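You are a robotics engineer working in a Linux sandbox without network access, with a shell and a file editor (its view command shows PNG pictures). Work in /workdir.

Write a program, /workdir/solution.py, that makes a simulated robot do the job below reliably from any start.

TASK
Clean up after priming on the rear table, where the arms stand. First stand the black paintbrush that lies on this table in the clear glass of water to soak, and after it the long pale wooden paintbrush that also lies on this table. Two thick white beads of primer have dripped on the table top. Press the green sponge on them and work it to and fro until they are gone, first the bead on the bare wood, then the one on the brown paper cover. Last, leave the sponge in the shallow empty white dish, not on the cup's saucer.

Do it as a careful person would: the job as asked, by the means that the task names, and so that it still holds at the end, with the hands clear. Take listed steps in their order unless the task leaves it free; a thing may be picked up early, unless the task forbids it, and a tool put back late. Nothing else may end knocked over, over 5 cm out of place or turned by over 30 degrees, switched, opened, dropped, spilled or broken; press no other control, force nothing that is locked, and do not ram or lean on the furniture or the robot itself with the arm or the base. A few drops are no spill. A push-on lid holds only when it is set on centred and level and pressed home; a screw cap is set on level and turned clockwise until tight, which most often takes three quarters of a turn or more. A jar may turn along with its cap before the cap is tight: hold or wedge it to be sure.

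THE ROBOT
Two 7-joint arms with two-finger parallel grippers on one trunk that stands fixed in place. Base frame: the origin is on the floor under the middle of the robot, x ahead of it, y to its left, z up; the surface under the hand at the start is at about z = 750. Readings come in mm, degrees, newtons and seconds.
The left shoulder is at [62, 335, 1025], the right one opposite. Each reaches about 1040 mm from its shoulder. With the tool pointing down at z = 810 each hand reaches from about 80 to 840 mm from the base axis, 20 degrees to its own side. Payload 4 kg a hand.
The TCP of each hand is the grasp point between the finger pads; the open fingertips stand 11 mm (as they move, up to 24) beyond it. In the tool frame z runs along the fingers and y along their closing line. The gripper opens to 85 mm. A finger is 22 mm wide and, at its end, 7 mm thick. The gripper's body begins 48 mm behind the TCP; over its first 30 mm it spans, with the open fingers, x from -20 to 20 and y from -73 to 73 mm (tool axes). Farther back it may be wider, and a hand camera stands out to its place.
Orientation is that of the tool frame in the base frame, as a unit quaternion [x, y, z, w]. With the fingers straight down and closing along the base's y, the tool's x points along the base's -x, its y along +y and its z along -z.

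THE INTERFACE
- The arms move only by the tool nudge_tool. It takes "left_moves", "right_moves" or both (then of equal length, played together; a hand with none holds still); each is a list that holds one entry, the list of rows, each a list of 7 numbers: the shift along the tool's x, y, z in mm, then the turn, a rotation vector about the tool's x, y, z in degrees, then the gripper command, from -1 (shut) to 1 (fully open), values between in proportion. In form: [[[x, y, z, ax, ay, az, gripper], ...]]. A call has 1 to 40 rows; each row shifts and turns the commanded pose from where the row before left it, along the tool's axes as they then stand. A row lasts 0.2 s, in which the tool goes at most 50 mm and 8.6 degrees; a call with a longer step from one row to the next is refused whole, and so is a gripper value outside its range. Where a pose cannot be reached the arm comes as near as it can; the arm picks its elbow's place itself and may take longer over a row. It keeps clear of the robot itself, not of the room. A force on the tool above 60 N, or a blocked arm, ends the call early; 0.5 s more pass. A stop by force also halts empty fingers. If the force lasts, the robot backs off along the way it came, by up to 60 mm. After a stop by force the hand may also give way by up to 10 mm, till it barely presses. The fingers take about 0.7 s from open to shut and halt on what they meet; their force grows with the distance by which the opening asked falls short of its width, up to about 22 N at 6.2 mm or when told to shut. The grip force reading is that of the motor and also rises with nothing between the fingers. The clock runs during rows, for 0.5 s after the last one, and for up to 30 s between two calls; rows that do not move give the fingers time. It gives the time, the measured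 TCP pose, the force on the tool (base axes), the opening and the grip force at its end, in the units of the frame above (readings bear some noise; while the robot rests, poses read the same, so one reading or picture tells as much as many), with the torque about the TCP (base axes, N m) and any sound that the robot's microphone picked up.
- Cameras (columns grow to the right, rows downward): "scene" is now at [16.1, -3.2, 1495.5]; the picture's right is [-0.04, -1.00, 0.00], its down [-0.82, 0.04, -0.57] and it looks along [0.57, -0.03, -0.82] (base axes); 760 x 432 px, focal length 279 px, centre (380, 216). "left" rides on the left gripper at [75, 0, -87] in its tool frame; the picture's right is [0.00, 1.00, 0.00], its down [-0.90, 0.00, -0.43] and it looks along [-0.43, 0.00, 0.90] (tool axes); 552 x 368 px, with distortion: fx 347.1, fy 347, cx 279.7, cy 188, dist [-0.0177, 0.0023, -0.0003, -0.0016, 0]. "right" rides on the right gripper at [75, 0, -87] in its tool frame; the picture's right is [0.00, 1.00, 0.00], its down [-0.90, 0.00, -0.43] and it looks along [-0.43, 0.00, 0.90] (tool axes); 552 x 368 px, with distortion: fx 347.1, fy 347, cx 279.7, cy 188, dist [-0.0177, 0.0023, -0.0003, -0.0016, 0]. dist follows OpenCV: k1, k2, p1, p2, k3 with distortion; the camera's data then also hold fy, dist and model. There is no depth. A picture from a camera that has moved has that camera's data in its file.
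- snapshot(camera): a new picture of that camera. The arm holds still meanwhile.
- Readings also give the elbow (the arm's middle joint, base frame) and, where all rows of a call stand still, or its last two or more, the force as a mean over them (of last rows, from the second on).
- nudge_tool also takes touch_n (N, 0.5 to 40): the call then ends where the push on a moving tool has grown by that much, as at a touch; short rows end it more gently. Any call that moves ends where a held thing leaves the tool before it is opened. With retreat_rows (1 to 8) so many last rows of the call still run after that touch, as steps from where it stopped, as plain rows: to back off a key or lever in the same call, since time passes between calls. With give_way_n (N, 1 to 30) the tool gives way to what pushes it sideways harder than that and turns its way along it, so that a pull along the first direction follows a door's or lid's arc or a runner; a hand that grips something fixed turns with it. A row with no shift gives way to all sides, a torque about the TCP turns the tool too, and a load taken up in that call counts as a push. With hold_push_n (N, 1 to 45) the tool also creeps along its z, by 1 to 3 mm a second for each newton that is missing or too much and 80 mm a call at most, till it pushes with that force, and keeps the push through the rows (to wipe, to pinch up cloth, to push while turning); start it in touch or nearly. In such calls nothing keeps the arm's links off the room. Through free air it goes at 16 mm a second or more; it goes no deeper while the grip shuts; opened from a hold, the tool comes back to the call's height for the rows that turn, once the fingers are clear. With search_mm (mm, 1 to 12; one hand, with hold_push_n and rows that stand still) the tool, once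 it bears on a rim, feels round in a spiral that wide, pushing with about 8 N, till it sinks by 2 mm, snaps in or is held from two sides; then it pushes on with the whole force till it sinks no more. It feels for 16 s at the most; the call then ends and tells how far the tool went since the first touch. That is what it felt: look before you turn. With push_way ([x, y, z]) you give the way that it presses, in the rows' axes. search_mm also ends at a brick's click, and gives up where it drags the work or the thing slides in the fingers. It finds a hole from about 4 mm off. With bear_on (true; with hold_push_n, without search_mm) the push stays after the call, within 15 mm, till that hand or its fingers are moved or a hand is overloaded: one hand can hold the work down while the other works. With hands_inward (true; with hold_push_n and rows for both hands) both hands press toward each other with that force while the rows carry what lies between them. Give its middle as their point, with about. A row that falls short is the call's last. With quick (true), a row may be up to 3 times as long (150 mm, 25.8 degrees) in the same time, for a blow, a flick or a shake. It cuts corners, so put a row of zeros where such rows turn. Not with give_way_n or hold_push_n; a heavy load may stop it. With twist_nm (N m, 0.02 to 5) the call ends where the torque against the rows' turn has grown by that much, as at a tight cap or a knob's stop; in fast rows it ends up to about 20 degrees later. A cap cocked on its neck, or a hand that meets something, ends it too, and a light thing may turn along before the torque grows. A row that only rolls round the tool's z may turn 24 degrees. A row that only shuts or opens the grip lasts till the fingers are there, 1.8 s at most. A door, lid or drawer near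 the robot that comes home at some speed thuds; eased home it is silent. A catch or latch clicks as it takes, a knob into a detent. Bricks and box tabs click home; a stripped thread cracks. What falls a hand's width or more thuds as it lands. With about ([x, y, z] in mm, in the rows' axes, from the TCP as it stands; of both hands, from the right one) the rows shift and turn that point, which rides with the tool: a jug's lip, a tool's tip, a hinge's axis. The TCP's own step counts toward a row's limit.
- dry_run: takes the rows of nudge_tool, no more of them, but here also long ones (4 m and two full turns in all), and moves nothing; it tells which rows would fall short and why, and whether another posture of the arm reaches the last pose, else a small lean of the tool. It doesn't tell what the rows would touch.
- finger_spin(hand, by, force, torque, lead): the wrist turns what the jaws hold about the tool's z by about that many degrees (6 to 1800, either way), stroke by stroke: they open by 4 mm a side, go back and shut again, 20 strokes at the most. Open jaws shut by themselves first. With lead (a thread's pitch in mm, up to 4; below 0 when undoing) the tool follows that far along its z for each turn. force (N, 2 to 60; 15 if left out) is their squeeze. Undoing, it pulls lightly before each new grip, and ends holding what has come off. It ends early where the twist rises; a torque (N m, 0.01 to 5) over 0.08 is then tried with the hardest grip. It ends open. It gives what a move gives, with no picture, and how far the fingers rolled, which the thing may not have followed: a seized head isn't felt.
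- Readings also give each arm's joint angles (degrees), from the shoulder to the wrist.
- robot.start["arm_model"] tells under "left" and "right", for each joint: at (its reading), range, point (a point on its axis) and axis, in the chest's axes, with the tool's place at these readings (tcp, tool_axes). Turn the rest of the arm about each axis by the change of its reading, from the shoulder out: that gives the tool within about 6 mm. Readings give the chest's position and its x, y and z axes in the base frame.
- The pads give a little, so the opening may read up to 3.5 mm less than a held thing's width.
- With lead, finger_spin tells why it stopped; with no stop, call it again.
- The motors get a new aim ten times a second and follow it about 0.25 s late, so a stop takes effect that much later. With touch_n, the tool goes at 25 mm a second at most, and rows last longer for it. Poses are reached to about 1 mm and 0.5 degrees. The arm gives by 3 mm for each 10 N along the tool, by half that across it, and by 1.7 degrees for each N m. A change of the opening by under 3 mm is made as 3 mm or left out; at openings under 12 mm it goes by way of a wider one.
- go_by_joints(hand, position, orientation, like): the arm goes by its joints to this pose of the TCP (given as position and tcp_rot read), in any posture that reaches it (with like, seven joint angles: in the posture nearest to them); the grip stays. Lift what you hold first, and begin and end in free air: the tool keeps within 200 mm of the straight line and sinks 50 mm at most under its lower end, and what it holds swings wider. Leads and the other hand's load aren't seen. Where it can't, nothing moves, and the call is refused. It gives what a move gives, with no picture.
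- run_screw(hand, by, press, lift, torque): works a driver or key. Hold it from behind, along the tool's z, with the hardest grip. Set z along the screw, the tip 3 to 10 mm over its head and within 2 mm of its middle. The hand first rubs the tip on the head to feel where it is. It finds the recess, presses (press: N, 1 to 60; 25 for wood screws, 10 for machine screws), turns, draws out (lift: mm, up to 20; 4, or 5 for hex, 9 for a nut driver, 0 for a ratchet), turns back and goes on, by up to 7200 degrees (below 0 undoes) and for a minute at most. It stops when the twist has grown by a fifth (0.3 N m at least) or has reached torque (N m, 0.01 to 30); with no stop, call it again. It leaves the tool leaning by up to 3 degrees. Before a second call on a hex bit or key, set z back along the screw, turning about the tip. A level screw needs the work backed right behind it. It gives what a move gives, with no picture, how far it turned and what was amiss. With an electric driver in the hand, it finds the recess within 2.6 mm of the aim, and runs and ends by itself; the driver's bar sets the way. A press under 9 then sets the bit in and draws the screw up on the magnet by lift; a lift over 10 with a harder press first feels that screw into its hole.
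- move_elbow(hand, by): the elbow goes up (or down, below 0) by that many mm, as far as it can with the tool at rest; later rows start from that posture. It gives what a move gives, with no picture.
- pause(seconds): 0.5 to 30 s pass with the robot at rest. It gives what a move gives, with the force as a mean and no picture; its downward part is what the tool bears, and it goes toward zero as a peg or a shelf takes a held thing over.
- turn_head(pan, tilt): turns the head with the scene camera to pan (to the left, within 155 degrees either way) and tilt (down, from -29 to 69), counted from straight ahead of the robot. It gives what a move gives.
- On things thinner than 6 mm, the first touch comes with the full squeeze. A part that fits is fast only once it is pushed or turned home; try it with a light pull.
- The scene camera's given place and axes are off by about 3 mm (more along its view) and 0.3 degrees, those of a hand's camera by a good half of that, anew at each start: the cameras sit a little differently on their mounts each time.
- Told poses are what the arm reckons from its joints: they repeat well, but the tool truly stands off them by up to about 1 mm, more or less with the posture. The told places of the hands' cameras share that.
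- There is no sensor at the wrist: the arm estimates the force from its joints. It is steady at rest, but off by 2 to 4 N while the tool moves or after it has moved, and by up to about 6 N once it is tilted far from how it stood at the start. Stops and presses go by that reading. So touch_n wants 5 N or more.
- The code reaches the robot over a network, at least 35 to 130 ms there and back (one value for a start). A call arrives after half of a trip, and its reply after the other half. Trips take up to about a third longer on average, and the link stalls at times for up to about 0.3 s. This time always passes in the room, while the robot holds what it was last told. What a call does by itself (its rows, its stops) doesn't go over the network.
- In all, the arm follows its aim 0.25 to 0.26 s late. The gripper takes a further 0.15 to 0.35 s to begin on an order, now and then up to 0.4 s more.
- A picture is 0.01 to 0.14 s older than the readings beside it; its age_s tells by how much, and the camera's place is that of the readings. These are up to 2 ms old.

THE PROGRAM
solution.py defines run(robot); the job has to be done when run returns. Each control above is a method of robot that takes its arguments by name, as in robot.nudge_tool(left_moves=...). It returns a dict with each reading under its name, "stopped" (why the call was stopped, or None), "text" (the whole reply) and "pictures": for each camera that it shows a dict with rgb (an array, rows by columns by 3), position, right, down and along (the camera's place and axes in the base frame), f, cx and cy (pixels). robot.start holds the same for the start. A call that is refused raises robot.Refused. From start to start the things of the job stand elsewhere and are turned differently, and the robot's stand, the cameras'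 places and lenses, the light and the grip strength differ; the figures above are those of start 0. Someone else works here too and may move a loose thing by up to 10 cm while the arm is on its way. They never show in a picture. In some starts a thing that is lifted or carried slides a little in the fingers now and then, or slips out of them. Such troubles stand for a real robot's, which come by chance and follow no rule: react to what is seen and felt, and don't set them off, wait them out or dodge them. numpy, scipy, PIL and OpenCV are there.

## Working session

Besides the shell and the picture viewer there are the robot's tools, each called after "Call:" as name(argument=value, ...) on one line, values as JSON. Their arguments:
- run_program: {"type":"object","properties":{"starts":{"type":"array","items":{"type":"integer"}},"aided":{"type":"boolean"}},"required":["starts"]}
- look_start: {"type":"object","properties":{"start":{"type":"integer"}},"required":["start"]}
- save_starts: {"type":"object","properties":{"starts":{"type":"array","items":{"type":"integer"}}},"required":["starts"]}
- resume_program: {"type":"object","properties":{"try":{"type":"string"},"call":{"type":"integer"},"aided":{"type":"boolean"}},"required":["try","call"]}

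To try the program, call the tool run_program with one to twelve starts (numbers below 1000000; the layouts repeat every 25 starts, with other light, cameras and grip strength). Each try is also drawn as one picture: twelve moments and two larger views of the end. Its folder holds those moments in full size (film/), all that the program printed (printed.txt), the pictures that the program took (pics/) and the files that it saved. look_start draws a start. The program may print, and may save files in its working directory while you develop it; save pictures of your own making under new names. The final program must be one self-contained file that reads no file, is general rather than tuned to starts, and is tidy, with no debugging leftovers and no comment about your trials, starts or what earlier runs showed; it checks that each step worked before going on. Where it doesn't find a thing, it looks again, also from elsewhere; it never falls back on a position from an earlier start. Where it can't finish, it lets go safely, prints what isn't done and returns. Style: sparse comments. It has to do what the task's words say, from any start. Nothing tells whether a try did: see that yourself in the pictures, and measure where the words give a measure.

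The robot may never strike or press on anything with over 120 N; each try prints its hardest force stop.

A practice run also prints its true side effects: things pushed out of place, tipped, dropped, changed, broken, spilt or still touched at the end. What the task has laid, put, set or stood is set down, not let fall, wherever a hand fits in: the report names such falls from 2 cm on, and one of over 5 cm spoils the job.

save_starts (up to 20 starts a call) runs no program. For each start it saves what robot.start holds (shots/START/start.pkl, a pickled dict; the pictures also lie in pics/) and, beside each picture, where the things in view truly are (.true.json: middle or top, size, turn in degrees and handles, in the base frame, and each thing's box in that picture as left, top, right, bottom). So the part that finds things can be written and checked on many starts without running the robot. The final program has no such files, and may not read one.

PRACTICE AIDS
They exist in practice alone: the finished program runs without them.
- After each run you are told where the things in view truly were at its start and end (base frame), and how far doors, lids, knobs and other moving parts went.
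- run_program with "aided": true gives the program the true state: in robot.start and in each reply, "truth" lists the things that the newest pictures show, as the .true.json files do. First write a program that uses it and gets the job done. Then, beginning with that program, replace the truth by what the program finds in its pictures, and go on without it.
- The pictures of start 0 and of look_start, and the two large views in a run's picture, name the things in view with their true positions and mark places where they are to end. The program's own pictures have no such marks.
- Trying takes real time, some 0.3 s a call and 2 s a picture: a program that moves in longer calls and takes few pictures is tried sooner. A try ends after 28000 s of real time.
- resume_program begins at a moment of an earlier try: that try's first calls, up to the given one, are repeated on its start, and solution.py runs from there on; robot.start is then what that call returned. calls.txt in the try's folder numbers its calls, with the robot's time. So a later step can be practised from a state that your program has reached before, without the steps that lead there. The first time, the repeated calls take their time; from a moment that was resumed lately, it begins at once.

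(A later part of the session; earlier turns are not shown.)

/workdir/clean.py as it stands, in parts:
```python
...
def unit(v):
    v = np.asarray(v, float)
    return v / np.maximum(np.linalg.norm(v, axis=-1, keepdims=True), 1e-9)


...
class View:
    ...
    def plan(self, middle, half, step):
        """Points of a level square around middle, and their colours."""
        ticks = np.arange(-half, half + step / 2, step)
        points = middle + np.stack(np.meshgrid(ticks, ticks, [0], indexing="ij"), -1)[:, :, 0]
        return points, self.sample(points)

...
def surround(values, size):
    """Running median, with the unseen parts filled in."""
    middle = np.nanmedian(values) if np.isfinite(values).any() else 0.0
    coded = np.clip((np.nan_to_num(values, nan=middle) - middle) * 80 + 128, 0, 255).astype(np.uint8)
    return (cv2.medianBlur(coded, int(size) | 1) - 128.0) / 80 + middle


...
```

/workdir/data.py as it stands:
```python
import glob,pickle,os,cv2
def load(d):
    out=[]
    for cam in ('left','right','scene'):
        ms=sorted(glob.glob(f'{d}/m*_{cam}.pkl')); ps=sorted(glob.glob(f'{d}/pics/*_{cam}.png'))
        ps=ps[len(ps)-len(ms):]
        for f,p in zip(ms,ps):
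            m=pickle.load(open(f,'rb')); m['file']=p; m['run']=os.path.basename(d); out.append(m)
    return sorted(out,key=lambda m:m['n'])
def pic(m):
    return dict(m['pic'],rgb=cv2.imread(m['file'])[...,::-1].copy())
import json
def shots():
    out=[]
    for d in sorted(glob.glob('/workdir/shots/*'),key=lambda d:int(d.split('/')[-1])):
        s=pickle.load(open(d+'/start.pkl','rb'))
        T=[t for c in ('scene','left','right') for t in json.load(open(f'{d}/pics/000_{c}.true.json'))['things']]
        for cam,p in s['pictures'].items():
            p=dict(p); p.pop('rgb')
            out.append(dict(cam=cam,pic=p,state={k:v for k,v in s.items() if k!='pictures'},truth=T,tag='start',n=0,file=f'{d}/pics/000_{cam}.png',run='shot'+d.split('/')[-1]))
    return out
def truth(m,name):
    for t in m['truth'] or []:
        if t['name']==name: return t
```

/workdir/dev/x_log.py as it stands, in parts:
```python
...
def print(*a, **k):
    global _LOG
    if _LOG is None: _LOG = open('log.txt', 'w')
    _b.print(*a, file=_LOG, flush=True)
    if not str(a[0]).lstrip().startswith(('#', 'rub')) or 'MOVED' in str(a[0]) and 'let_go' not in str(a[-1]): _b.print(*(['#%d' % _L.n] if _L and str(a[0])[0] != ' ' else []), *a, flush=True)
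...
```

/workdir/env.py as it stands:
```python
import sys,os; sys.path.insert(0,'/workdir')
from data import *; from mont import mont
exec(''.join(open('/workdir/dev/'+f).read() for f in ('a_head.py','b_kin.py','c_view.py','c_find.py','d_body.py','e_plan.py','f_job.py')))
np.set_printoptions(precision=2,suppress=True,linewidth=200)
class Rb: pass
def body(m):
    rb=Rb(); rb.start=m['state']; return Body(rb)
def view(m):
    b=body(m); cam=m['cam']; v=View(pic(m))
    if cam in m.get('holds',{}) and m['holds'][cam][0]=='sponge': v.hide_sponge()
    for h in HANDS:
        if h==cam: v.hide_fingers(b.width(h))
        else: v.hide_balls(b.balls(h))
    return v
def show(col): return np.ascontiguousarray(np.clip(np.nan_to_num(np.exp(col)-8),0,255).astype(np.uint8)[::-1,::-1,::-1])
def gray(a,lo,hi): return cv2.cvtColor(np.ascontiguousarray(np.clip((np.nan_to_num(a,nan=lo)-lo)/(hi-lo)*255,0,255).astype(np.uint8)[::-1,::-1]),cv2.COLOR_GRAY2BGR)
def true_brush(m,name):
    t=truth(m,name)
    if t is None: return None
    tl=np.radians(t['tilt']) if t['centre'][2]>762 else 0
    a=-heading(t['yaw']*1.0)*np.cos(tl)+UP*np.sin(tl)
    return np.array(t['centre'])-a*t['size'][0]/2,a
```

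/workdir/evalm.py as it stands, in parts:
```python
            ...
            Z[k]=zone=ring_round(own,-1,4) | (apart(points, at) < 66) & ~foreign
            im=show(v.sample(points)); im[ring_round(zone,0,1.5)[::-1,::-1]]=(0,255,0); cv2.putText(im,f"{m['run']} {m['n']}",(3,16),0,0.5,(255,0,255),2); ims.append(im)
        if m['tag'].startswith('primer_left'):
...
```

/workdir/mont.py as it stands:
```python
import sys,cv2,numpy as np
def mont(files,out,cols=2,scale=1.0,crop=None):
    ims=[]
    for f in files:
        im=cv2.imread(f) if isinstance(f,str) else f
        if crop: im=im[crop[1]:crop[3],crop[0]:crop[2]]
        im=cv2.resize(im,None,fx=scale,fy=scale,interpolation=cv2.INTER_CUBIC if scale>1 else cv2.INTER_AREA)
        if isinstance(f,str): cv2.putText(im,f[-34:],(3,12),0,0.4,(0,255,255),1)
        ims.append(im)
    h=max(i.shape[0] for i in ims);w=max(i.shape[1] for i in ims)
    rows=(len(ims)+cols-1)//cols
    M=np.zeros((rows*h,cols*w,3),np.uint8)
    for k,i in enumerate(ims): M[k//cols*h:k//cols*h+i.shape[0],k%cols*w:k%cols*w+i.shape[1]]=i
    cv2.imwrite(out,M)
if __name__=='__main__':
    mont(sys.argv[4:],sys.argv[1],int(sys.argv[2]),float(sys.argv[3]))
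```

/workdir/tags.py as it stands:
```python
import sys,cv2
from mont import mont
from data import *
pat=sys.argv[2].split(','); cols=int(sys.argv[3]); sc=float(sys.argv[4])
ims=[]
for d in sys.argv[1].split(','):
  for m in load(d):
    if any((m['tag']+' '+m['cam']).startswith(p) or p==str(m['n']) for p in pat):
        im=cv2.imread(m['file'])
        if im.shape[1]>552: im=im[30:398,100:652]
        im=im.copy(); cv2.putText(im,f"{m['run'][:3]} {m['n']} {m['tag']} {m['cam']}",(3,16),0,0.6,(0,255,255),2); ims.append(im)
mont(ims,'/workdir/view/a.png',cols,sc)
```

Call:
run_program(starts=[1,3,6,7,12,13,14,5,11,9,10,4], aided=true)

```text
start 1: the program ran to its end; ended at 309 s after 154 calls; force stops 0; side effects: none; picture: runs/008_start1/film.png
truly, at the start (base frame, mm): flat paintbrush middle [763.0, 272.0, 755.0], turned 39.0 degrees; brush water glass middle [579.0, 230.0, 796.0], turned 173.0 degrees; bristle paintbrush middle [651.0, -361.0, 756.0], turned -179.0 degrees; sponge middle [598.0, -169.0, 766.0]; drip dish middle [367.0, -401.0, 758.0], turned 162.0 degrees; glass pebble middle [326.0, -115.0, 753.0], turned -110.0 degrees
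truly, at the end (base frame, mm): flat paintbrush middle [590.0, 197.0, 851.0], turned 101.0 degrees; brush water glass middle [579.0, 230.0, 796.0], turned 173.0 degrees; bristle paintbrush middle [558.0, 277.0, 875.0], turned -75.0 degrees; sponge middle [370.0, -404.0, 779.0]; drip dish middle [367.0, -401.0, 758.0], turned 162.0 degrees
truly, parts that move: glasses case lid turns from 0 (shut) to 95 (open) degrees: -0 at the start, -0 to -0 on the way, -0 at the end; easel prop leg turns from 0 (shut) to 43 (open) degrees: 42.7 at the start, 42.7 to 42.7 on the way, 42.7 at the end
#14 Done: find the two beads
#54 Done: stand the black brush in the glass
#86 Done: stand the pale brush in the glass
#121 Done: wipe the bead off the wood
#131 Done: wipe the bead off the paper
#144 Done: leave the sponge in the dish
#154 Done: check the brushes and clear the hands
#154 time 308.7 calls 154

start 3: the program ran to its end; ended at 323 s after 159 calls; force stops 0; side effects: none; picture: runs/008_start3/film.png
truly, at the start (base frame, mm): flat paintbrush middle [680.0, 11.0, 755.0], turned 100.0 degrees; brush water glass middle [437.0, 316.0, 796.0], turned 124.0 degrees; bristle paintbrush middle [581.0, -402.0, 756.0], turned 19.0 degrees; sponge middle [231.0, -236.0, 766.0]; drip dish middle [436.0, -609.0, 758.0], turned 154.0 degrees; plastic wrapping film middle [458.0, 30.0, 754.0], its own corners [[620.0, -24.0, 758.0], [542.0, 180.0, 754.0], [304.0, 74.0, 762.0], [375.0, -79.0, 782.0]], 90% lying open; pencil sketch middle [770.0, 140.0, 750.0], its own corners [[889.0, 106.0, 750.0], [747.0, 261.0, 750.0], [651.0, 173.0, 750.0], [793.0, 18.0, 750.0]], 100% lying open; coffee cup middle [598.0, -583.0, 783.0], turned -55.0 degrees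; kitchen roll middle [819.0, -361.0, 862.0], turned 90.0 degrees
truly, at the end (base frame, mm): flat paintbrush middle [422.0, 348.0, 850.0], turned -72.0 degrees; brush water glass middle [437.0, 316.0, 796.0], turned 124.0 degrees; bristle paintbrush middle [428.0, 365.0, 877.0], turned -69.0 degrees; sponge middle [437.0, -601.0, 776.0]; drip dish middle [436.0, -609.0, 758.0], turned 154.0 degrees
truly, parts that move: easel prop leg turns from 0 (shut) to 43 (open) degrees: 42.7 at the start, 42.7 to 42.7 on the way, 42.7 at the end; glasses case lid turns from 0 (shut) to 95 (open) degrees: -0 at the start, -0 to -0 on the way, -0 at the end
#14 Done: find the two beads
#49 Done: stand the black brush in the glass
#81 Done: stand the pale brush in the glass
#116 Done: wipe the bead off the wood
#136 Done: wipe the bead off the paper
#149 Done: leave the sponge in the dish
#159 Done: check the brushes and clear the hands
#159 time 323.0 calls 159

start 6: the program ran to its end; ended at 358 s after 174 calls; force stops 0; side effects: none; picture: runs/008_start6/film.png
truly, at the start (base frame, mm): flat paintbrush middle [717.0, 45.0, 755.0], turned -104.0 degrees; brush water glass middle [347.0, 270.0, 796.0], turned 19.0 degrees; bristle paintbrush middle [399.0, -260.0, 756.0], turned 14.0 degrees; sponge middle [514.0, -406.0, 766.0]; drip dish middle [337.0, -439.0, 758.0], turned 54.0 degrees; coffee cup middle [648.0, -583.0, 783.0], turned -55.0 degrees; saucer middle [641.0, -573.0, 760.0], turned 90.0 degrees; plastic wrapping film middle [508.0, 30.0, 754.0], its own corners [[670.0, -24.0, 758.0], [592.0, 179.0, 754.0], [354.0, 74.0, 762.0], [425.0, -79.0, 782.0]], 90% lying open
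truly, at the end (base frame, mm): flat paintbrush middle [342.0, 305.0, 850.0], turned -87.0 degrees; brush water glass middle [348.0, 271.0, 796.0], turned 21.0 degrees; bristle paintbrush middle [353.0, 322.0, 876.0], turned -86.0 degrees; sponge middle [340.0, -439.0, 779.0]; drip dish middle [337.0, -439.0, 758.0], turned 54.0 degrees
truly, parts that move: easel prop leg turns from 0 (shut) to 43 (open) degrees: 42.7 at the start, 42.7 to 42.7 on the way, 42.7 at the end; glasses case lid turns from 0 (shut) to 95 (open) degrees: -0 at the start, -0 to -0 on the way, -0 at the end
#14 Done: find the two beads
#49 Done: stand the black brush in the glass
#86 Done: stand the pale brush in the glass
#131 Done: wipe the bead off the wood
#151 Done: wipe the bead off the paper
#164 Done: leave the sponge in the dish
#174 Done: check the brushes and clear the hands
#174 time 358.3 calls 174

start 7: the program ran to its end; ended at 536 s after 265 calls; force stops 0; side effects: none; picture: runs/008_start7/film.png
truly, at the start (base frame, mm): flat paintbrush middle [711.0, 377.0, 755.0], turned -46.0 degrees; brush water glass middle [381.0, 388.0, 796.0], turned -159.0 degrees; bristle paintbrush middle [570.0, -237.0, 756.0], turned 170.0 degrees; sponge middle [440.0, -118.0, 766.0]; drip dish middle [300.0, -435.0, 758.0], turned 176.0 degrees; plastic wrapping film middle [508.0, 130.0, 754.0], its own corners [[670.0, 76.0, 758.0], [592.0, 280.0, 754.0], [354.0, 174.0, 762.0], [425.0, 21.0, 782.0]], 90% lying open
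truly, at the end (base frame, mm): flat paintbrush middle [377.0, 423.0, 850.0], turned -89.0 degrees; brush water glass middle [381.0, 388.0, 796.0], turned -159.0 degrees; bristle paintbrush middle [389.0, 438.0, 877.0], turned -87.0 degrees; sponge middle [298.0, -433.0, 779.0]; drip dish middle [300.0, -435.0, 758.0], turned 176.0 degrees
truly, parts that move: glasses case lid turns from 0 (shut) to 95 (open) degrees: -0 at the start, -0 to -0 on the way, -0 at the end
#14 Done: find the two beads
#110 Trouble: the black brush found no way into the glass
#159 Done: stand the black brush in the glass
#194 Done: stand the pale brush in the glass
#219 Done: wipe the bead off the wood
#242 Done: wipe the bead off the paper
#255 Done: leave the sponge in the dish
#265 Done: check the brushes and clear the hands
#265 time 535.9 calls 265

start 12: the program ran to its end; ended at 301 s after 150 calls; force stops 0; side effects: none; picture: runs/008_start12/film.png
truly, at the start (base frame, mm): flat paintbrush middle [516.0, 266.0, 755.0], turned -4.0 degrees; brush water glass middle [707.0, 363.0, 796.0], turned 69.0 degrees; bristle paintbrush middle [548.0, -306.0, 756.0], turned 72.0 degrees; sponge middle [541.0, -100.0, 766.0]; drip dish middle [385.0, -431.0, 758.0], turned 150.0 degrees; plastic wrapping film middle [508.0, 80.0, 754.0], its own corners [[670.0, 26.0, 758.0], [592.0, 230.0, 754.0], [354.0, 124.0, 762.0], [425.0, -29.0, 782.0]], 90% lying open; glass pebble middle [369.0, -61.0, 753.0], turned 90.0 degrees
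truly, at the end (base frame, mm): flat paintbrush middle [719.0, 331.0, 849.0], turned 109.0 degrees; brush water glass middle [707.0, 363.0, 796.0], turned 69.0 degrees; bristle paintbrush middle [688.0, 411.0, 875.0], turned -79.0 degrees; sponge middle [386.0, -432.0, 779.0]; drip dish middle [385.0, -431.0, 758.0], turned 150.0 degrees
truly, parts that move: glasses case lid turns from 0 (shut) to 95 (open) degrees: -0 at the start, -0 to -0 on the way, -0 at the end; easel prop leg turns from 0 (shut) to 43 (open) degrees: 42.7 at the start, 42.7 to 42.7 on the way, 42.7 at the end
#14 Done: find the two beads
#47 Done: stand the black brush in the glass
#82 Done: stand the pale brush in the glass
#117 Done: wipe the bead off the wood
#127 Done: wipe the bead off the paper
#140 Done: leave the sponge in the dish
#150 Done: check the brushes and clear the hands
#150 time 300.7 calls 150

start 13: the program ran to its end; ended at 343 s after 165 calls; force stops 0; side effects: none; picture: runs/008_start13/film.png
truly, at the start (base frame, mm): flat paintbrush middle [821.0, 321.0, 755.0], turned -38.0 degrees; brush water glass middle [661.0, 344.0, 796.0], turned -26.0 degrees; bristle paintbrush middle [676.0, -356.0, 756.0], turned 35.0 degrees; sponge middle [376.0, -189.0, 766.0]; drip dish middle [476.0, -494.0, 758.0], turned 73.0 degrees
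truly, at the end (base frame, mm): flat paintbrush middle [660.0, 379.0, 849.0], turned -89.0 degrees; brush water glass middle [661.0, 344.0, 796.0], turned -26.0 degrees; bristle paintbrush middle [678.0, 295.0, 876.0], turned 122.0 degrees; sponge middle [480.0, -500.0, 777.0]; drip dish middle [476.0, -494.0, 758.0], turned 73.0 degrees
truly, parts that move: glasses case lid turns from 0 (shut) to 95 (open) degrees: -0 at the start, -0 to -0 on the way, -0 at the end; easel prop leg turns from 0 (shut) to 43 (open) degrees: 42.7 at the start, 42.7 to 42.7 on the way, 42.7 at the end
#14 Done: find the two beads
#55 Done: stand the black brush in the glass
#87 Done: stand the pale brush in the glass
#132 Done: wipe the bead off the wood
#142 Done: wipe the bead off the paper
#155 Done: leave the sponge in the dish
#165 Done: check the brushes and clear the hands
#165 time 342.8 calls 165

start 14: the program ran to its end; ended at 348 s after 171 calls; force stops 0; side effects: none; picture: runs/008_start14/film.png
truly, at the start (base frame, mm): flat paintbrush middle [682.0, 292.0, 755.0], turned 176.0 degrees; brush water glass middle [438.0, 301.0, 796.0], turned 104.0 degrees; bristle paintbrush middle [515.0, -347.0, 756.0], turned -171.0 degrees; sponge middle [487.0, -182.0, 766.0]; drip dish middle [381.0, -517.0, 758.0], turned 31.0 degrees; plastic wrapping film middle [508.0, 30.0, 754.0], its own corners [[670.0, -24.0, 758.0], [592.0, 180.0, 754.0], [354.0, 74.0, 762.0], [425.0, -79.0, 782.0]], 90% lying open
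truly, at the end (base frame, mm): flat paintbrush middle [447.0, 335.0, 849.0], turned -110.0 degrees; brush water glass middle [438.0, 301.0, 796.0], turned 104.0 degrees; bristle paintbrush middle [463.0, 346.0, 876.0], turned -107.0 degrees; sponge middle [385.0, -521.0, 778.0]; drip dish middle [381.0, -517.0, 758.0], turned 31.0 degrees
truly, parts that move: glasses case lid turns from 0 (shut) to 95 (open) degrees: -0 at the start, -0 to -0 on the way, -0 at the end
#14 Done: find the two beads
#51 Done: stand the black brush in the glass
#83 Done: stand the pale brush in the glass
#128 Done: wipe the bead off the wood
#148 Done: wipe the bead off the paper
#161 Done: leave the sponge in the dish
#171 Done: check the brushes and clear the hands
#171 time 348.4 calls 171

start 5: the program ran to its end; ended at 319 s after 162 calls; force stops 0; side effects: none; picture: runs/008_start5/film.png
truly, at the start (base frame, mm): flat paintbrush middle [741.0, 406.0, 755.0], turned 17.0 degrees; brush water glass middle [440.0, 417.0, 796.0], turned 98.0 degrees; bristle paintbrush middle [640.0, -308.0, 756.0], turned 3.0 degrees; sponge middle [521.0, -203.0, 766.0]; drip dish middle [403.0, -382.0, 758.0], turned -13.0 degrees; plastic wrapping film middle [508.0, 180.0, 754.0], its own corners [[670.0, 126.0, 758.0], [592.0, 329.0, 754.0], [354.0, 224.0, 762.0], [425.0, 71.0, 782.0]], 90% lying open
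truly, at the end (base frame, mm): flat paintbrush middle [434.0, 452.0, 850.0], turned -74.0 degrees; brush water glass middle [440.0, 417.0, 796.0], turned 98.0 degrees; bristle paintbrush middle [417.0, 461.0, 876.0], turned -74.0 degrees; sponge middle [405.0, -383.0, 779.0]; drip dish middle [403.0, -382.0, 758.0], turned -13.0 degrees
truly, parts that move: glasses case lid turns from 0 (shut) to 95 (open) degrees: -0 at the start, -0 to -0 on the way, -0 at the end; easel prop leg turns from 0 (shut) to 43 (open) degrees: 42.7 at the start, 42.7 to 42.7 on the way, 42.7 at the end
#14 Done: find the two beads
#49 Done: stand the black brush in the glass
#84 Done: stand the pale brush in the glass
#119 Done: wipe the bead off the wood
#139 Done: wipe the bead off the paper
#152 Done: leave the sponge in the dish
#162 Done: check the brushes and clear the hands
#162 time 319.4 calls 162

start 11: the program ran to its end; ended at 364 s after 179 calls; force stops 0; side effects: none; picture: runs/008_start11/film.png
truly, at the start (base frame, mm): flat paintbrush middle [746.0, 338.0, 755.0], turned 72.0 degrees; brush water glass middle [355.0, 294.0, 796.0], turned 44.0 degrees; bristle paintbrush middle [467.0, -287.0, 756.0], turned -134.0 degrees; sponge middle [275.0, -328.0, 766.0]; drip dish middle [306.0, -575.0, 758.0], turned 42.0 degrees; plastic wrapping film middle [458.0, 80.0, 754.0], its own corners [[620.0, 26.0, 758.0], [542.0, 230.0, 754.0], [304.0, 124.0, 762.0], [375.0, -29.0, 782.0]], 90% lying open
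truly, at the end (base frame, mm): flat paintbrush middle [356.0, 329.0, 850.0], turned -97.0 degrees; brush water glass middle [355.0, 294.0, 796.0], turned 44.0 degrees; bristle paintbrush middle [369.0, 344.0, 876.0], turned -94.0 degrees; sponge middle [310.0, -578.0, 778.0]; drip dish middle [306.0, -575.0, 758.0], turned 42.0 degrees
truly, parts that move: glasses case lid turns from 0 (shut) to 95 (open) degrees: -0 at the start, -0 to -0 on the way, -0 at the end; easel prop leg turns from 0 (shut) to 43 (open) degrees: 42.7 at the start, 42.7 to 42.7 on the way, 42.7 at the end
#14 Done: find the two beads
#49 Done: stand the black brush in the glass
  #58 MOVED bristle paintbrush [467.0, -287.0, 756.0] -> [557.0, -273.0, 756.0] -134.0 -134.0 pick:pale soak:pale
#61 Trouble: the fingers missed the pale brush: they read 0.0 mm
#101 Done: stand the pale brush in the glass
#146 Done: wipe the bead off the wood
#156 Done: wipe the bead off the paper
#169 Done: leave the sponge in the dish
#179 Done: check the brushes and clear the hands
#179 time 363.9 calls 179

start 9: the program ran to its end; ended at 329 s after 161 calls; force stops 0; side effects: none; picture: runs/008_start9/film.png
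truly, at the start (base frame, mm): flat paintbrush middle [631.0, -157.0, 755.0], turned 5.0 degrees; brush water glass middle [675.0, 264.0, 796.0], turned -136.0 degrees; bristle paintbrush middle [608.0, -431.0, 756.0], turned 12.0 degrees; sponge middle [372.0, -309.0, 766.0]; drip dish middle [476.0, -593.0, 758.0], turned 73.0 degrees; plastic wrapping film middle [558.0, -20.0, 754.0], its own corners [[720.0, -74.0, 758.0], [642.0, 129.0, 754.0], [404.0, 24.0, 762.0], [475.0, -129.0, 782.0]], 90% lying open
truly, at the end (base frame, mm): flat paintbrush middle [652.0, 290.0, 849.0], turned -48.0 degrees; brush water glass middle [675.0, 264.0, 796.0], turned -136.0 degrees; bristle paintbrush middle [709.0, 226.0, 875.0], turned 142.0 degrees; sponge middle [477.0, -595.0, 779.0]; drip dish middle [476.0, -593.0, 758.0], turned 73.0 degrees
truly, parts that move: glasses case lid turns from 0 (shut) to 95 (open) degrees: -0 at the start, -0 to -0 on the way, -0 at the end
#14 Done: find the two beads
#51 Done: stand the black brush in the glass
#83 Done: stand the pale brush in the glass
#128 Done: wipe the bead off the wood
#138 Done: wipe the bead off the paper
#151 Done: leave the sponge in the dish
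#161 Done: check the brushes and clear the hands
#161 time 328.7 calls 161

start 10: the program ran to its end; ended at 389 s after 187 calls; force stops 0; side effects: none; picture: runs/008_start10/film.png
truly, at the start (base frame, mm): flat paintbrush middle [730.0, 128.0, 755.0], turned -70.0 degrees; brush water glass middle [739.0, 421.0, 796.0], turned -3.0 degrees; bristle paintbrush middle [490.0, -199.0, 756.0], turned 172.0 degrees; sponge middle [396.0, -77.0, 766.0]; drip dish middle [498.0, -379.0, 758.0], turned 9.0 degrees; plastic wrapping film middle [508.0, 130.0, 754.0], its own corners [[670.0, 76.0, 758.0], [592.0, 279.0, 754.0], [354.0, 174.0, 762.0], [425.0, 21.0, 782.0]], 90% lying open
truly, at the end (base frame, mm): flat paintbrush middle [738.0, 456.0, 849.0], turned -90.0 degrees; brush water glass middle [739.0, 421.0, 796.0], turned -3.0 degrees; bristle paintbrush middle [754.0, 371.0, 876.0], turned 120.0 degrees; sponge middle [498.0, -375.0, 777.0]; drip dish middle [498.0, -379.0, 758.0], turned 9.0 degrees
truly, parts that move: easel prop leg turns from 0 (shut) to 43 (open) degrees: 42.7 at the start, 42.7 to 42.7 on the way, 42.7 at the end; glasses case lid turns from 0 (shut) to 95 (open) degrees: -0 at the start, -0 to -0 on the way, -0 at the end
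#14 Done: find the two beads
#51 Done: stand the black brush in the glass
  #63 MOVED bristle paintbrush [490.0, -199.0, 756.0] -> [403.0, -176.0, 756.0] 172.0 172.0 pick:pale soak:pale
#66 Trouble: the fingers missed the pale brush: they read 0.0 mm
#106 Done: stand the pale brush in the glass
#144 Done: wipe the bead off the wood
#164 Done: wipe the bead off the paper
#177 Done: leave the sponge in the dish
#187 Done: check the brushes and clear the hands
#187 time 388.8 calls 187

start 4: the program ran to its end; ended at 357 s after 181 calls; force stops 0; side effects: none; picture: runs/008_start4/film.png
truly, at the start (base frame, mm): flat paintbrush middle [852.0, 324.0, 755.0], turned -83.0 degrees; brush water glass middle [665.0, 290.0, 796.0], turned -150.0 degrees; bristle paintbrush middle [716.0, -307.0, 756.0], turned -178.0 degrees; sponge middle [684.0, -96.0, 766.0]; drip dish middle [455.0, -511.0, 758.0], turned 68.0 degrees; plastic wrapping film middle [608.0, 80.0, 754.0], its own corners [[770.0, 26.0, 758.0], [692.0, 229.0, 754.0], [454.0, 124.0, 762.0], [525.0, -29.0, 782.0]], 90% lying open
truly, at the end (base frame, mm): flat paintbrush middle [673.0, 324.0, 849.0], turned -105.0 degrees; brush water glass middle [665.0, 290.0, 796.0], turned -150.0 degrees; bristle paintbrush middle [679.0, 238.0, 879.0], turned 96.0 degrees; sponge middle [455.0, -510.0, 779.0]; drip dish middle [455.0, -511.0, 758.0], turned 68.0 degrees
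truly, parts that move: glasses case lid turns from 0 (shut) to 95 (open) degrees: -0 at the start, -0 to -0 on the way, -0 at the end
#14 Done: find the two beads
  #32 MOVED flat paintbrush [852.0, 324.0, 755.0] -> [773.0, 368.0, 757.0] -83.0 -83.0 slide_inward bring_nearer:black
#68 Done: stand the black brush in the glass
#103 Done: stand the pale brush in the glass
#138 Done: wipe the bead off the wood
#158 Done: wipe the bead off the paper
#171 Done: leave the sponge in the dish
#181 Done: check the brushes and clear the hands
#181 time 357.1 calls 181
```

```bash
cd /workdir; sed -n 1,62p runs/008_start7/log.txt | cut -c1-230; python tags.py runs/008_start7 "watch:black,stand:black" 5 0.56
```

```text
#6 t=16 survey False roll [ 865.  -260.7  975. ]
#9 t=22 confirm bead of primer guess (0.93 [ 678.4 -128.9  750. ] -75/0) -> (0.94 [ 679.7 -127.6  750. ] -75/0) 
#14 t=30 confirm bead of primer guess (0.93 [309.7 231.7 750. ] -80/0) -> (0.96 [308.9 230.1 750. ] -74/0) 
#14 t=30 yellowness [ 679.7 -127.6  750. ] 0.540
#14 t=30 yellowness [308.9 230.1 750. ] 0.421
Done: find the two beads
#17 t=35 confirm glass guess (0.65 [382.1 391.9 841. ] -180/0) -> (0.90 [379.7 389.  841. ] -180/0) true [381.0, 388.0, 796.0] -159.0 [750.0, 842.0]
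#20 t=39 confirm black brush guess (0.86 [711.4 378.  755.5] -46/0) -> (0.78 [710.3 377.1 755.5] -46/0) true [711.0, 377.0, 755.0] -46.0 [748.0, 762.0]
#26 t=51 feel [pick] left 4.4 F [-0.1, 1.0, 2.1] touch
#27 t=53 pick left 10 {'for_glass': True} z [   0.    -0.4 -100. ] y 0 fit 0.69 tip [142.6   0.6  19.6] w 10.9 true [713.0, 379.0, 755.0] -46.0 [748.0, 763.0]
#33 t=66 strongest [watch] (0.28 [379.1 387.8 841. ] -180/0) true [381.0, 388.0, 796.0] -159.0 [750.0, 842.0]
#37 t=77 strongest [watch] (0.19 [378.4 386.6 841. ] -180/0) true [381.0, 388.0, 796.0] -159.0 [750.0, 842.0]
#40 t=81 strongest [watch] (0.37 [379.8 387.1 841. ] -180/0) true [381.0, 388.0, 796.0] -159.0 [750.0, 842.0]
#47 t=96 strongest [watch] (0.33 [379.  387.8 841. ] -180/0) true [381.0, 388.0, 796.0] -159.0 [750.0, 842.0]
#50 t=98 strongest [watch] (0.12 [380.1 388.3 841. ] -180/0) true [381.0, 388.0, 796.0] -159.0 [750.0, 842.0]
#53 t=106 strongest [watch] (0.30 [379.5 387.4 841. ] -180/0) true [381.0, 388.0, 796.0] -159.0 [750.0, 842.0]
#60 t=122 strongest [watch] (0.25 [379.4 387.3 841. ] -180/0) true [381.0, 388.0, 796.0] -159.0 [750.0, 842.0]
#64 t=133 strongest [watch] (0.26 [379.2 387.1 841. ] -180/0) true [381.0, 388.0, 796.0] -159.0 [750.0, 842.0]
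#67 t=138 strongest [watch] (0.19 [379.5 386.9 841. ] -180/0) true [381.0, 388.0, 796.0] -159.0 [750.0, 842.0]
#74 t=151 strongest [watch] (0.28 [379.1 387.4 841. ] -180/0) true [381.0, 388.0, 796.0] -159.0 [750.0, 842.0]
#78 t=163 strongest [watch] (0.21 [378.5 387.4 841. ] -180/0) true [381.0, 388.0, 796.0] -159.0 [750.0, 842.0]
#81 t=166 strongest [watch] (0.37 [379.5 387.4 841. ] -180/0) true [381.0, 388.0, 796.0] -159.0 [750.0, 842.0]
#88 t=185 strongest [watch] (0.39 [378.4 387.2 841. ] -180/0) true [381.0, 388.0, 796.0] -159.0 [750.0, 842.0]
#91 t=188 strongest [watch] (0.19 [379.5 387.  841. ] -180/0) true [381.0, 388.0, 796.0] -159.0 [750.0, 842.0]
#94 t=195 strongest [watch] (0.20 [379.1 388.5 841. ] -180/0) true [381.0, 388.0, 796.0] -159.0 [750.0, 842.0]
#102 t=213 strongest [watch] (0.29 [379.8 387.7 841. ] -180/0) true [381.0, 388.0, 796.0] -159.0 [750.0, 842.0]
#105 t=215 strongest [watch] (0.29 [379.3 387.  841. ] -180/0) true [381.0, 388.0, 796.0] -159.0 [750.0, 842.0]
#108 t=224 strongest [watch] (0.24 [380.  388.3 841. ] -180/0) true [381.0, 388.0, 796.0] -159.0 [750.0, 842.0]
Trouble: the black brush found no way into the glass
#115 t=244 feel [lay_down] left 2.1 F [0.4, -0.8, 0.8] 
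#121 t=254 survey False roll [ 864.9 -260.7  975. ]
#124 t=259 confirm glass guess (0.64 [382.1 391.9 841. ] -180/0) -> (0.70 [381.7 389.9 841. ] -180/0) true [381.0, 388.0, 796.0] -159.0 [750.0, 842.0]
#127 t=261 fit_standing black brush mid [352.5 366.4 855.4] (0.03 [399.5 387.9 760. ] 25/62) true [559.0, -61.0, 755.0] -106.0 [748.0, 762.0]
#130 t=265 confirm black brush guess (0.86 [556.4 -58.7 755.5] -106/0) -> (0.74 [560.2 -60.7 755.5] -106/0) true [559.0, -61.0, 755.0] -106.0 [748.0, 762.0]
#138 t=286 feel [pick] left 3.9 F [-1.1, -0.8, 0.2] touch
#139 t=287 pick right 10 {'for_glass': True} z [   0.    0. -100.] y 0 fit 0.67 tip [-143.4   -1.1   18.8] w 11.2 true [558.0, -61.0, 755.0] -106.0 [748.0, 763.0]
#145 t=299 strongest [watch] (0.83 [376.8 387.8 841. ] -180/0) true [381.0, 388.0, 796.0] -159.0 [750.0, 842.0]
#145 t=299 fit_held 0.69 dtip [-0.  -2.  -3.2] mid [382.6 455.  963.1] (0.69 [382.3 397.  871.5] -90/58) nominal [383.1 455.6 967.2] side 0.89 w [11.2] true [383.0, 456.0, 967.0] -89.0 [872.0, 1063.0]
#146 t=306 feel [stand] left 1.6 F [0.9, -2.4, -0.6] 
#147 t=306 strongest [stand] (0.58 [376.7 388.  841. ] -180/0) true [381.0, 388.0, 796.0] -159.0 [750.0, 842.0]
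#156 t=323 confirm glass guess (0.83 [376.8 387.8 841. ] -180/0) -> (0.63 [382.3 389.4 841. ] -180/0) true [381.0, 388.0, 796.0] -159.0 [750.0, 842.0]
#159 t=326 fit_standing black brush mid [380.  423.4 847.2] (0.85 [382.5 359.  760. ] -88/54) true [378.0, 423.0, 849.0] -88.0 [759.0, 939.0]
Done: stand the black brush in the glass
#164 t=336 confirm pale brush guess (0.62 [ 569.8 -236.6  755.5] 170/0) -> (0.86 [ 568.1 -234.5  755.5] 170/0) true [570.0, -237.0, 756.0] 170.0 [748.0, 764.0]
#170 t=349 feel [pick] left 3.9 F [-0.3, -0.4, -1.3] touch
#171 t=351 pick right 10 {'for_glass': True} z [   0.2   -0.  -100. ] y -0 fit 0.85 tip [-157.6    0.    18.4] w 12.8 true [570.0, -235.0, 756.0] 170.0 [748.0, 764.0]
#177 t=368 strongest [watch] (0.65 [381.8 385.  841. ] -180/0) true [381.0, 388.0, 796.0] -159.0 [750.0, 842.0]
#177 t=368 fit_held 0.39 dtip [ 0.9 -4.  -1.1] mid [397.6 448.9 997.2] (0.39 [398.1 389.4 874.9] -90/64) nominal [397.4 450.6 999.4] side 0.84 w [12.8] true [398.0, 452.0, 1003.0] -90.0 [876.0, 1129.0]
#180 t=372 strongest [watch] (0.55 [384.  387.3 841. ] -180/0) true [381.0, 388.0, 796.0] -159.0 [750.0, 842.0]
#180 t=372 fit_held 0.57 dtip [ 1.1 -4.3  0.3] mid [397.5 449.4 998. ] (0.57 [398.2 389.1 876.1] -89/64) nominal [397.3 450.6 999.3] side 0.86 w [12.8] true [398.0, 452.0, 1003.0] -90.0 [876.0, 1129.0]
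#181 t=379 feel [stand] left 1.2 F [-0.6, -0.8, -0.4] 
#182 t=379 strongest [stand] (0.53 [383.6 387.6 841. ] -180/0) true [381.0, 388.0, 796.0] -159.0 [750.0, 842.0]
#191 t=398 confirm glass guess (0.55 [384.  387.3 841. ] -180/0) -> (0.65 [379.5 389.2 841. ] -180/0) true [381.0, 388.0, 796.0] -159.0 [750.0, 842.0]
#194 t=400 fit_standing black brush mid [375.1 421.8 845.4] (0.77 [374.2 354.9 760. ] -91/52) true [377.0, 423.0, 850.0] -89.0 [759.0, 940.0]
#194 t=400 fit_standing pale brush mid [382.7 439.9 877. ] (0.46 [388.  370.7 760. ] -86/59) true [389.0, 438.0, 877.0] -87.0 [759.0, 994.0]
Done: stand the pale brush in the glass
#198 t=404 survey False roll [ 865.  -260.6  975. ]
#198 t=404 strongest [sponge_hand] (0.66 [ 295.8 -432.2  765. ] -180/0) true [440.0, -118.0, 766.0] None 782.0 true [300.0, -435.0, 758.0] 176.0 [750.0, 766.0]
#201 t=410 confirm sponge guess (0.58 [ 438.1 -116.6  750. ] -128/0) -> (0.64 [ 439.6 -114.6  750. ] -125/0) true [440.0, -118.0, 766.0] None 782.0
#204 t=415 strongest [sponge_hand] (0.74 [ 437.4 -119.4  750. ] -125/0) true [440.0, -118.0, 766.0] None 782.0 true [300.0, -435.0, 758.0] 176.0 [750.0, 766.0]
#206 t=419 feel [sponge_hand] left 0.7 F [-0.7, 0.9, -2.0] 
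#213 t=431 feel [rub] left 5.1 F [0.5, -1.2, 5.1] 
```

View /workdir/view/a.png

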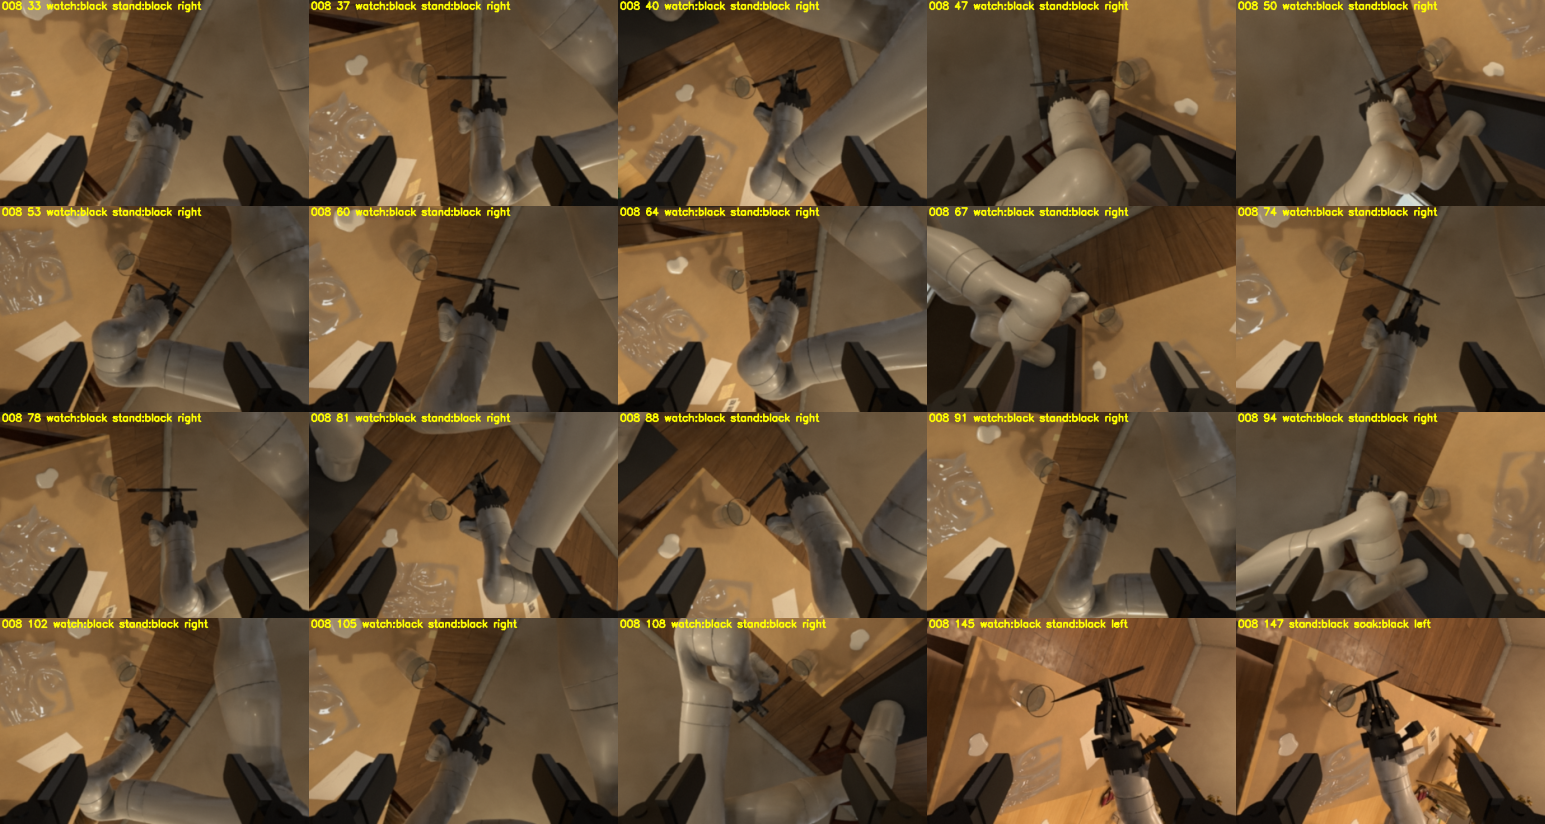

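```bash
cd /workdir && cat > stats.py <<'EOF'
import re,glob,sys,collections,numpy as np
S=collections.defaultdict(list)
for d in sorted(g for a in sys.argv[1:] for g in glob.glob(a)):
    r=d.split('/')[-1].replace('start','s')
    for l in open(d+'/log.txt'):
        n=l.split()[0] if l.split() else ''
        m=re.search(r'confirm (\w+).*guess \((\S+).*-> (?:\((\S+)|None)',l)
        if m: S['guess '+m[1]].append((float(m[2]),r+n)); S['confirm '+m[1]].append((float(m[3] or 0),r+n))
        m=re.search(r'fit_held (\S+)',l)
        if m: S['held'].append((float(m[1]),r+n))
        m=re.search(r'fit_standing (\w+).*?\((\S+)',l)
        if m: S['standing '+m[1]].append((float(m[2]),r+n))
        m=re.search(r'strongest \[(\w+)\] \((\S+) \[ *\S+ +\S+ +(\d+)',l)
        if m: S['seen '+m[1]+' '+m[3]].append((float(m[2]),r+n))
        m=re.search(r' pick .* fit (\S+) .* w (\S+)',l)
        if m: S['pickfit'].append((float(m[1]),r+n)); S['width'].append((float(m[2]),r+n))
        m=re.search(r'feel \[(\w+)\] left (\S+)',l)
        if m: S['-feel '+m[1]].append((-float(m[2]),r+n))
        m=re.search(r'white_marks left (\d+)',l)
        if m: S['marks'].append((-int(m[1]),r+n))
        if 'NO POSE' in l or 'dry [' in l or 'stopped [' in l or 'go_by' in l or 'sound' in l: print(r,l.strip()[:200])
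for k,v in sorted(S.items()):
    v.sort(); print(f'{k:22s} n={len(v):3d} med {v[len(v)//2][0]:.2f} max {v[-1][0]:.2f} low:',' '.join(f'{a:.2f}@{b}' for a,b in v[:5]))
EOF
python stats.py 'runs/008*'; for d in runs/008*; do echo $d $(grep "white_marks\|Done: wipe" $d/log.txt | sed 's/.*white_marks left \([0-9]*\) seen \(....\).*/\1(\2)/; s/Done.*/|/'); done
```

```text
008_s10 #179 go_by_joints
008_s4 #97 go_by_joints
-feel lay_down         n=  1 med -2.10 max -2.10 low: -2.10@008_s7#115
-feel pick             n= 28 med -4.10 max -3.00 low: -12.20@008_s10#65 -5.10@008_s4#82 -4.70@008_s11#28 -4.40@008_s7#26 -4.40@008_s9#30
-feel put_away         n= 12 med -1.10 max -0.60 low: -1.50@008_s6#159 -1.30@008_s4#166 -1.20@008_s11#164 -1.20@008_s7#250 -1.10@008_s12#135
-feel rub              n= 47 med -5.20 max -3.30 low: -6.30@008_s1#115 -6.30@008_s13#126 -6.20@008_s11#140 -5.90@008_s12#111 -5.80@008_s6#125
-feel sponge_hand      n= 12 med -0.70 max -0.30 low: -1.10@008_s1#98 -1.10@008_s13#99 -1.00@008_s11#113 -0.90@008_s4#115 -0.90@008_s6#98
-feel stand            n= 25 med -1.50 max -0.40 low: -52.70@008_s12#67 -4.80@008_s6#36 -2.80@008_s13#42 -2.70@008_s14#37 -2.40@008_s4#90
confirm bead           n= 24 med 0.96 max 0.98 low: 0.94@008_s7#9 0.95@008_s10#14 0.95@008_s12#9 0.95@008_s3#14 0.96@008_s11#14
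confirm black          n= 14 med 0.80 max 0.85 low: 0.74@008_s7#130 0.78@008_s1#22 0.78@008_s7#20 0.79@008_s12#20 0.79@008_s13#22
confirm dish           n= 12 med 0.78 max 0.80 low: 0.72@008_s7#245 0.76@008_s14#151 0.76@008_s5#142 0.76@008_s9#141 0.77@008_s4#161
confirm glass          n= 49 med 0.70 max 0.90 low: 0.49@008_s7#260 0.54@008_s13#84 0.58@008_s12#79 0.62@008_s4#100 0.62@008_s5#157
confirm pale           n= 14 med 0.84 max 0.91 low: 0.80@008_s11#74 0.81@008_s10#59 0.81@008_s12#52 0.81@008_s13#60 0.82@008_s10#79
confirm sponge         n= 12 med 0.64 max 0.71 low: 0.59@008_s5#91 0.61@008_s13#94 0.61@008_s9#90 0.62@008_s1#93 0.62@008_s12#89
guess bead             n= 24 med 0.94 max 0.98 low: 0.86@008_s5#14 0.88@008_s10#14 0.89@008_s6#14 0.89@008_s9#14 0.90@008_s4#14
guess black            n= 14 med 0.81 max 0.92 low: 0.64@008_s4#41 0.71@008_s12#20 0.71@008_s5#22 0.73@008_s9#24 0.74@008_s6#22
guess dish             n= 12 med 0.63 max 0.71 low: 0.55@008_s4#161 0.57@008_s10#167 0.57@008_s9#141 0.58@008_s11#159 0.58@008_s13#145
guess glass            n= 49 med 0.68 max 0.93 low: 0.21@008_s10#21 0.34@008_s9#19 0.37@008_s13#19 0.41@008_s5#46 0.44@008_s6#46
guess pale             n= 14 med 0.63 max 0.91 low: 0.44@008_s5#54 0.50@008_s9#56 0.54@008_s12#52 0.56@008_s3#54 0.58@008_s13#60
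guess sponge           n= 12 med 0.58 max 0.84 low: 0.33@008_s5#91 0.36@008_s4#110 0.46@008_s14#90 0.49@008_s1#93 0.51@008_s6#93
held                   n= 28 med 0.60 max 0.77 low: 0.39@008_s7#177 0.40@008_s5#67 0.42@008_s3#67 0.45@008_s4#89 0.45@008_s6#72
marks                  n= 49 med -2.00 max 0.00 low: -485.00@008_s9#108 -421.00@008_s13#112 -344.00@008_s6#111 -314.00@008_s4#128 -251.00@008_s14#108
pickfit                n= 26 med 0.71 max 0.89 low: 0.59@008_s4#31 0.62@008_s11#81 0.66@008_s13#67 0.66@008_s6#29 0.66@008_s6#61
seen put_away 761      n= 12 med 0.61 max 0.83 low: 0.57@008_s13#155 0.57@008_s5#152 0.57@008_s7#255 0.58@008_s1#144 0.59@008_s9#151
seen put_away 765      n= 24 med 0.50 max 0.58 low: 0.44@008_s14#161 0.45@008_s14#154 0.47@008_s10#177 0.47@008_s11#162 0.47@008_s11#169
seen sponge_hand 750   n= 12 med 0.69 max 0.79 low: 0.60@008_s1#96 0.60@008_s13#97 0.64@008_s5#94 0.65@008_s10#116 0.65@008_s9#93
seen sponge_hand 765   n= 12 med 0.63 max 0.71 low: 0.55@008_s4#107 0.57@008_s10#110 0.57@008_s9#87 0.58@008_s11#105 0.58@008_s13#91
seen stand 841         n= 24 med 0.61 max 0.76 low: 0.33@008_s5#37 0.43@008_s13#43 0.46@008_s12#35 0.46@008_s6#37 0.50@008_s13#75
seen watch 841         n= 48 med 0.59 max 0.83 low: 0.12@008_s7#50 0.19@008_s7#37 0.19@008_s7#67 0.19@008_s7#91 0.20@008_s7#94
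standing black         n= 37 med 0.90 max 0.97 low: 0.03@008_s7#127 0.73@008_s11#101 0.77@008_s7#194 0.78@008_s14#83 0.79@008_s7#263
standing pale          n= 24 med 0.53 max 0.76 low: 0.34@008_s13#87 0.36@008_s4#103 0.41@008_s4#179 0.42@008_s13#163 0.43@008_s11#101
width                  n= 26 med 11.50 max 13.00 low: 9.60@008_s13#29 10.40@008_s4#31 10.80@008_s4#48 10.80@008_s5#29 10.80@008_s6#29
runs/008_start1 20(0.98) 0(0.98) | 0(1.00) |
runs/008_start10 236(0.96) 0(0.96) 0(0.64) | 13(0.98) 0(0.98) |
runs/008_start11 79(0.97) 16(0.97) 0(0.98) | 0(0.97) |
runs/008_start12 130(0.96) 0(0.97) | 0(0.96) |
runs/008_start13 421(0.99) 128(0.98) 0(0.98) | 0(0.98) |
runs/008_start14 251(0.97) 44(0.98) 0(0.97) | 7(0.97) 0(0.97) |
runs/008_start3 243(0.97) 0(0.99) | 20(0.99) 0(1.00) |
runs/008_start4 314(0.96) 0(0.97) | 9(0.97) 0(0.98) |
runs/008_start5 137(0.97) 0(0.97) | 6(0.99) 0(0.99) |
runs/008_start6 344(0.97) 20(0.97) 0(0.97) | 14(0.97) 0(0.97) |
runs/008_start7 2(0.99) | 37(0.97) 2(0.96) 10(0.69) |
runs/008_start9 485(0.97) 146(0.98) 0(0.98) | 0(0.97) |
```

View /workdir/runs/008_start3/film.png

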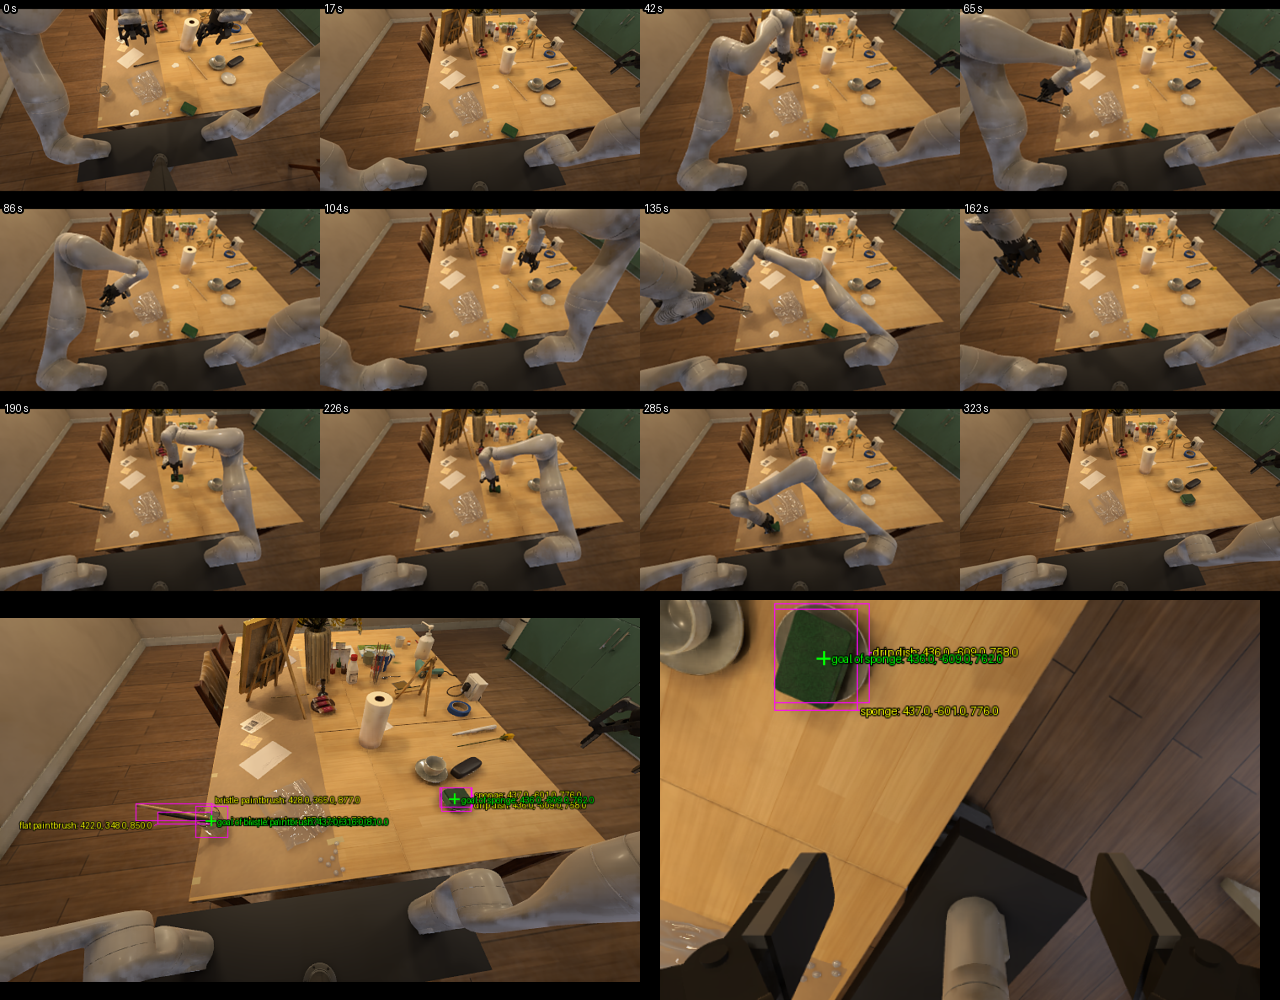

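```bash
cd /workdir && cat > lastmarks.py <<'EOF'
from env import *
import glob,warnings,re; warnings.simplefilter('ignore')
ims=[]
for d in sorted(g for a in sys.argv[1:] for g in glob.glob(a)):
    L=open(d+'/log.txt').read().split('\n')
    beads=[np.array([float(x) for x in l.split('[')[1].split(']')[0].split()]) for l in L if 'yellowness' in l][-2:]
    ns=[];cur=None;new=True
    for l in L:
        if 'feel [rub]' in l: new=True
        if 'white_marks left' in l and new: cur=int(l.split()[0][1:]); new=False
        if l.startswith('Done: wipe'): ns.append(cur)
    for m in load(d):
        if m['n'] in ns:
            v=view(m); b=max(beads,key=lambda b: unit(b-v.eye)@v.axes[2])
            p,c=v.plan(b,100,0.8); c2=cv2.GaussianBlur(c,(0,0),1); w=c2[...,2]-c2[...,1]
            im=np.hstack([show(c),gray(w-surround(w,61),-0.08,0.12)]); cv2.putText(im,f"{m['run']} {m['n']}",(3,16),0,0.55,(255,0,255),2); ims.append(im)
mont(ims,'view/a.png',4,0.85)
EOF
python lastmarks.py 'runs/008*'
```

```text
(no output)
```

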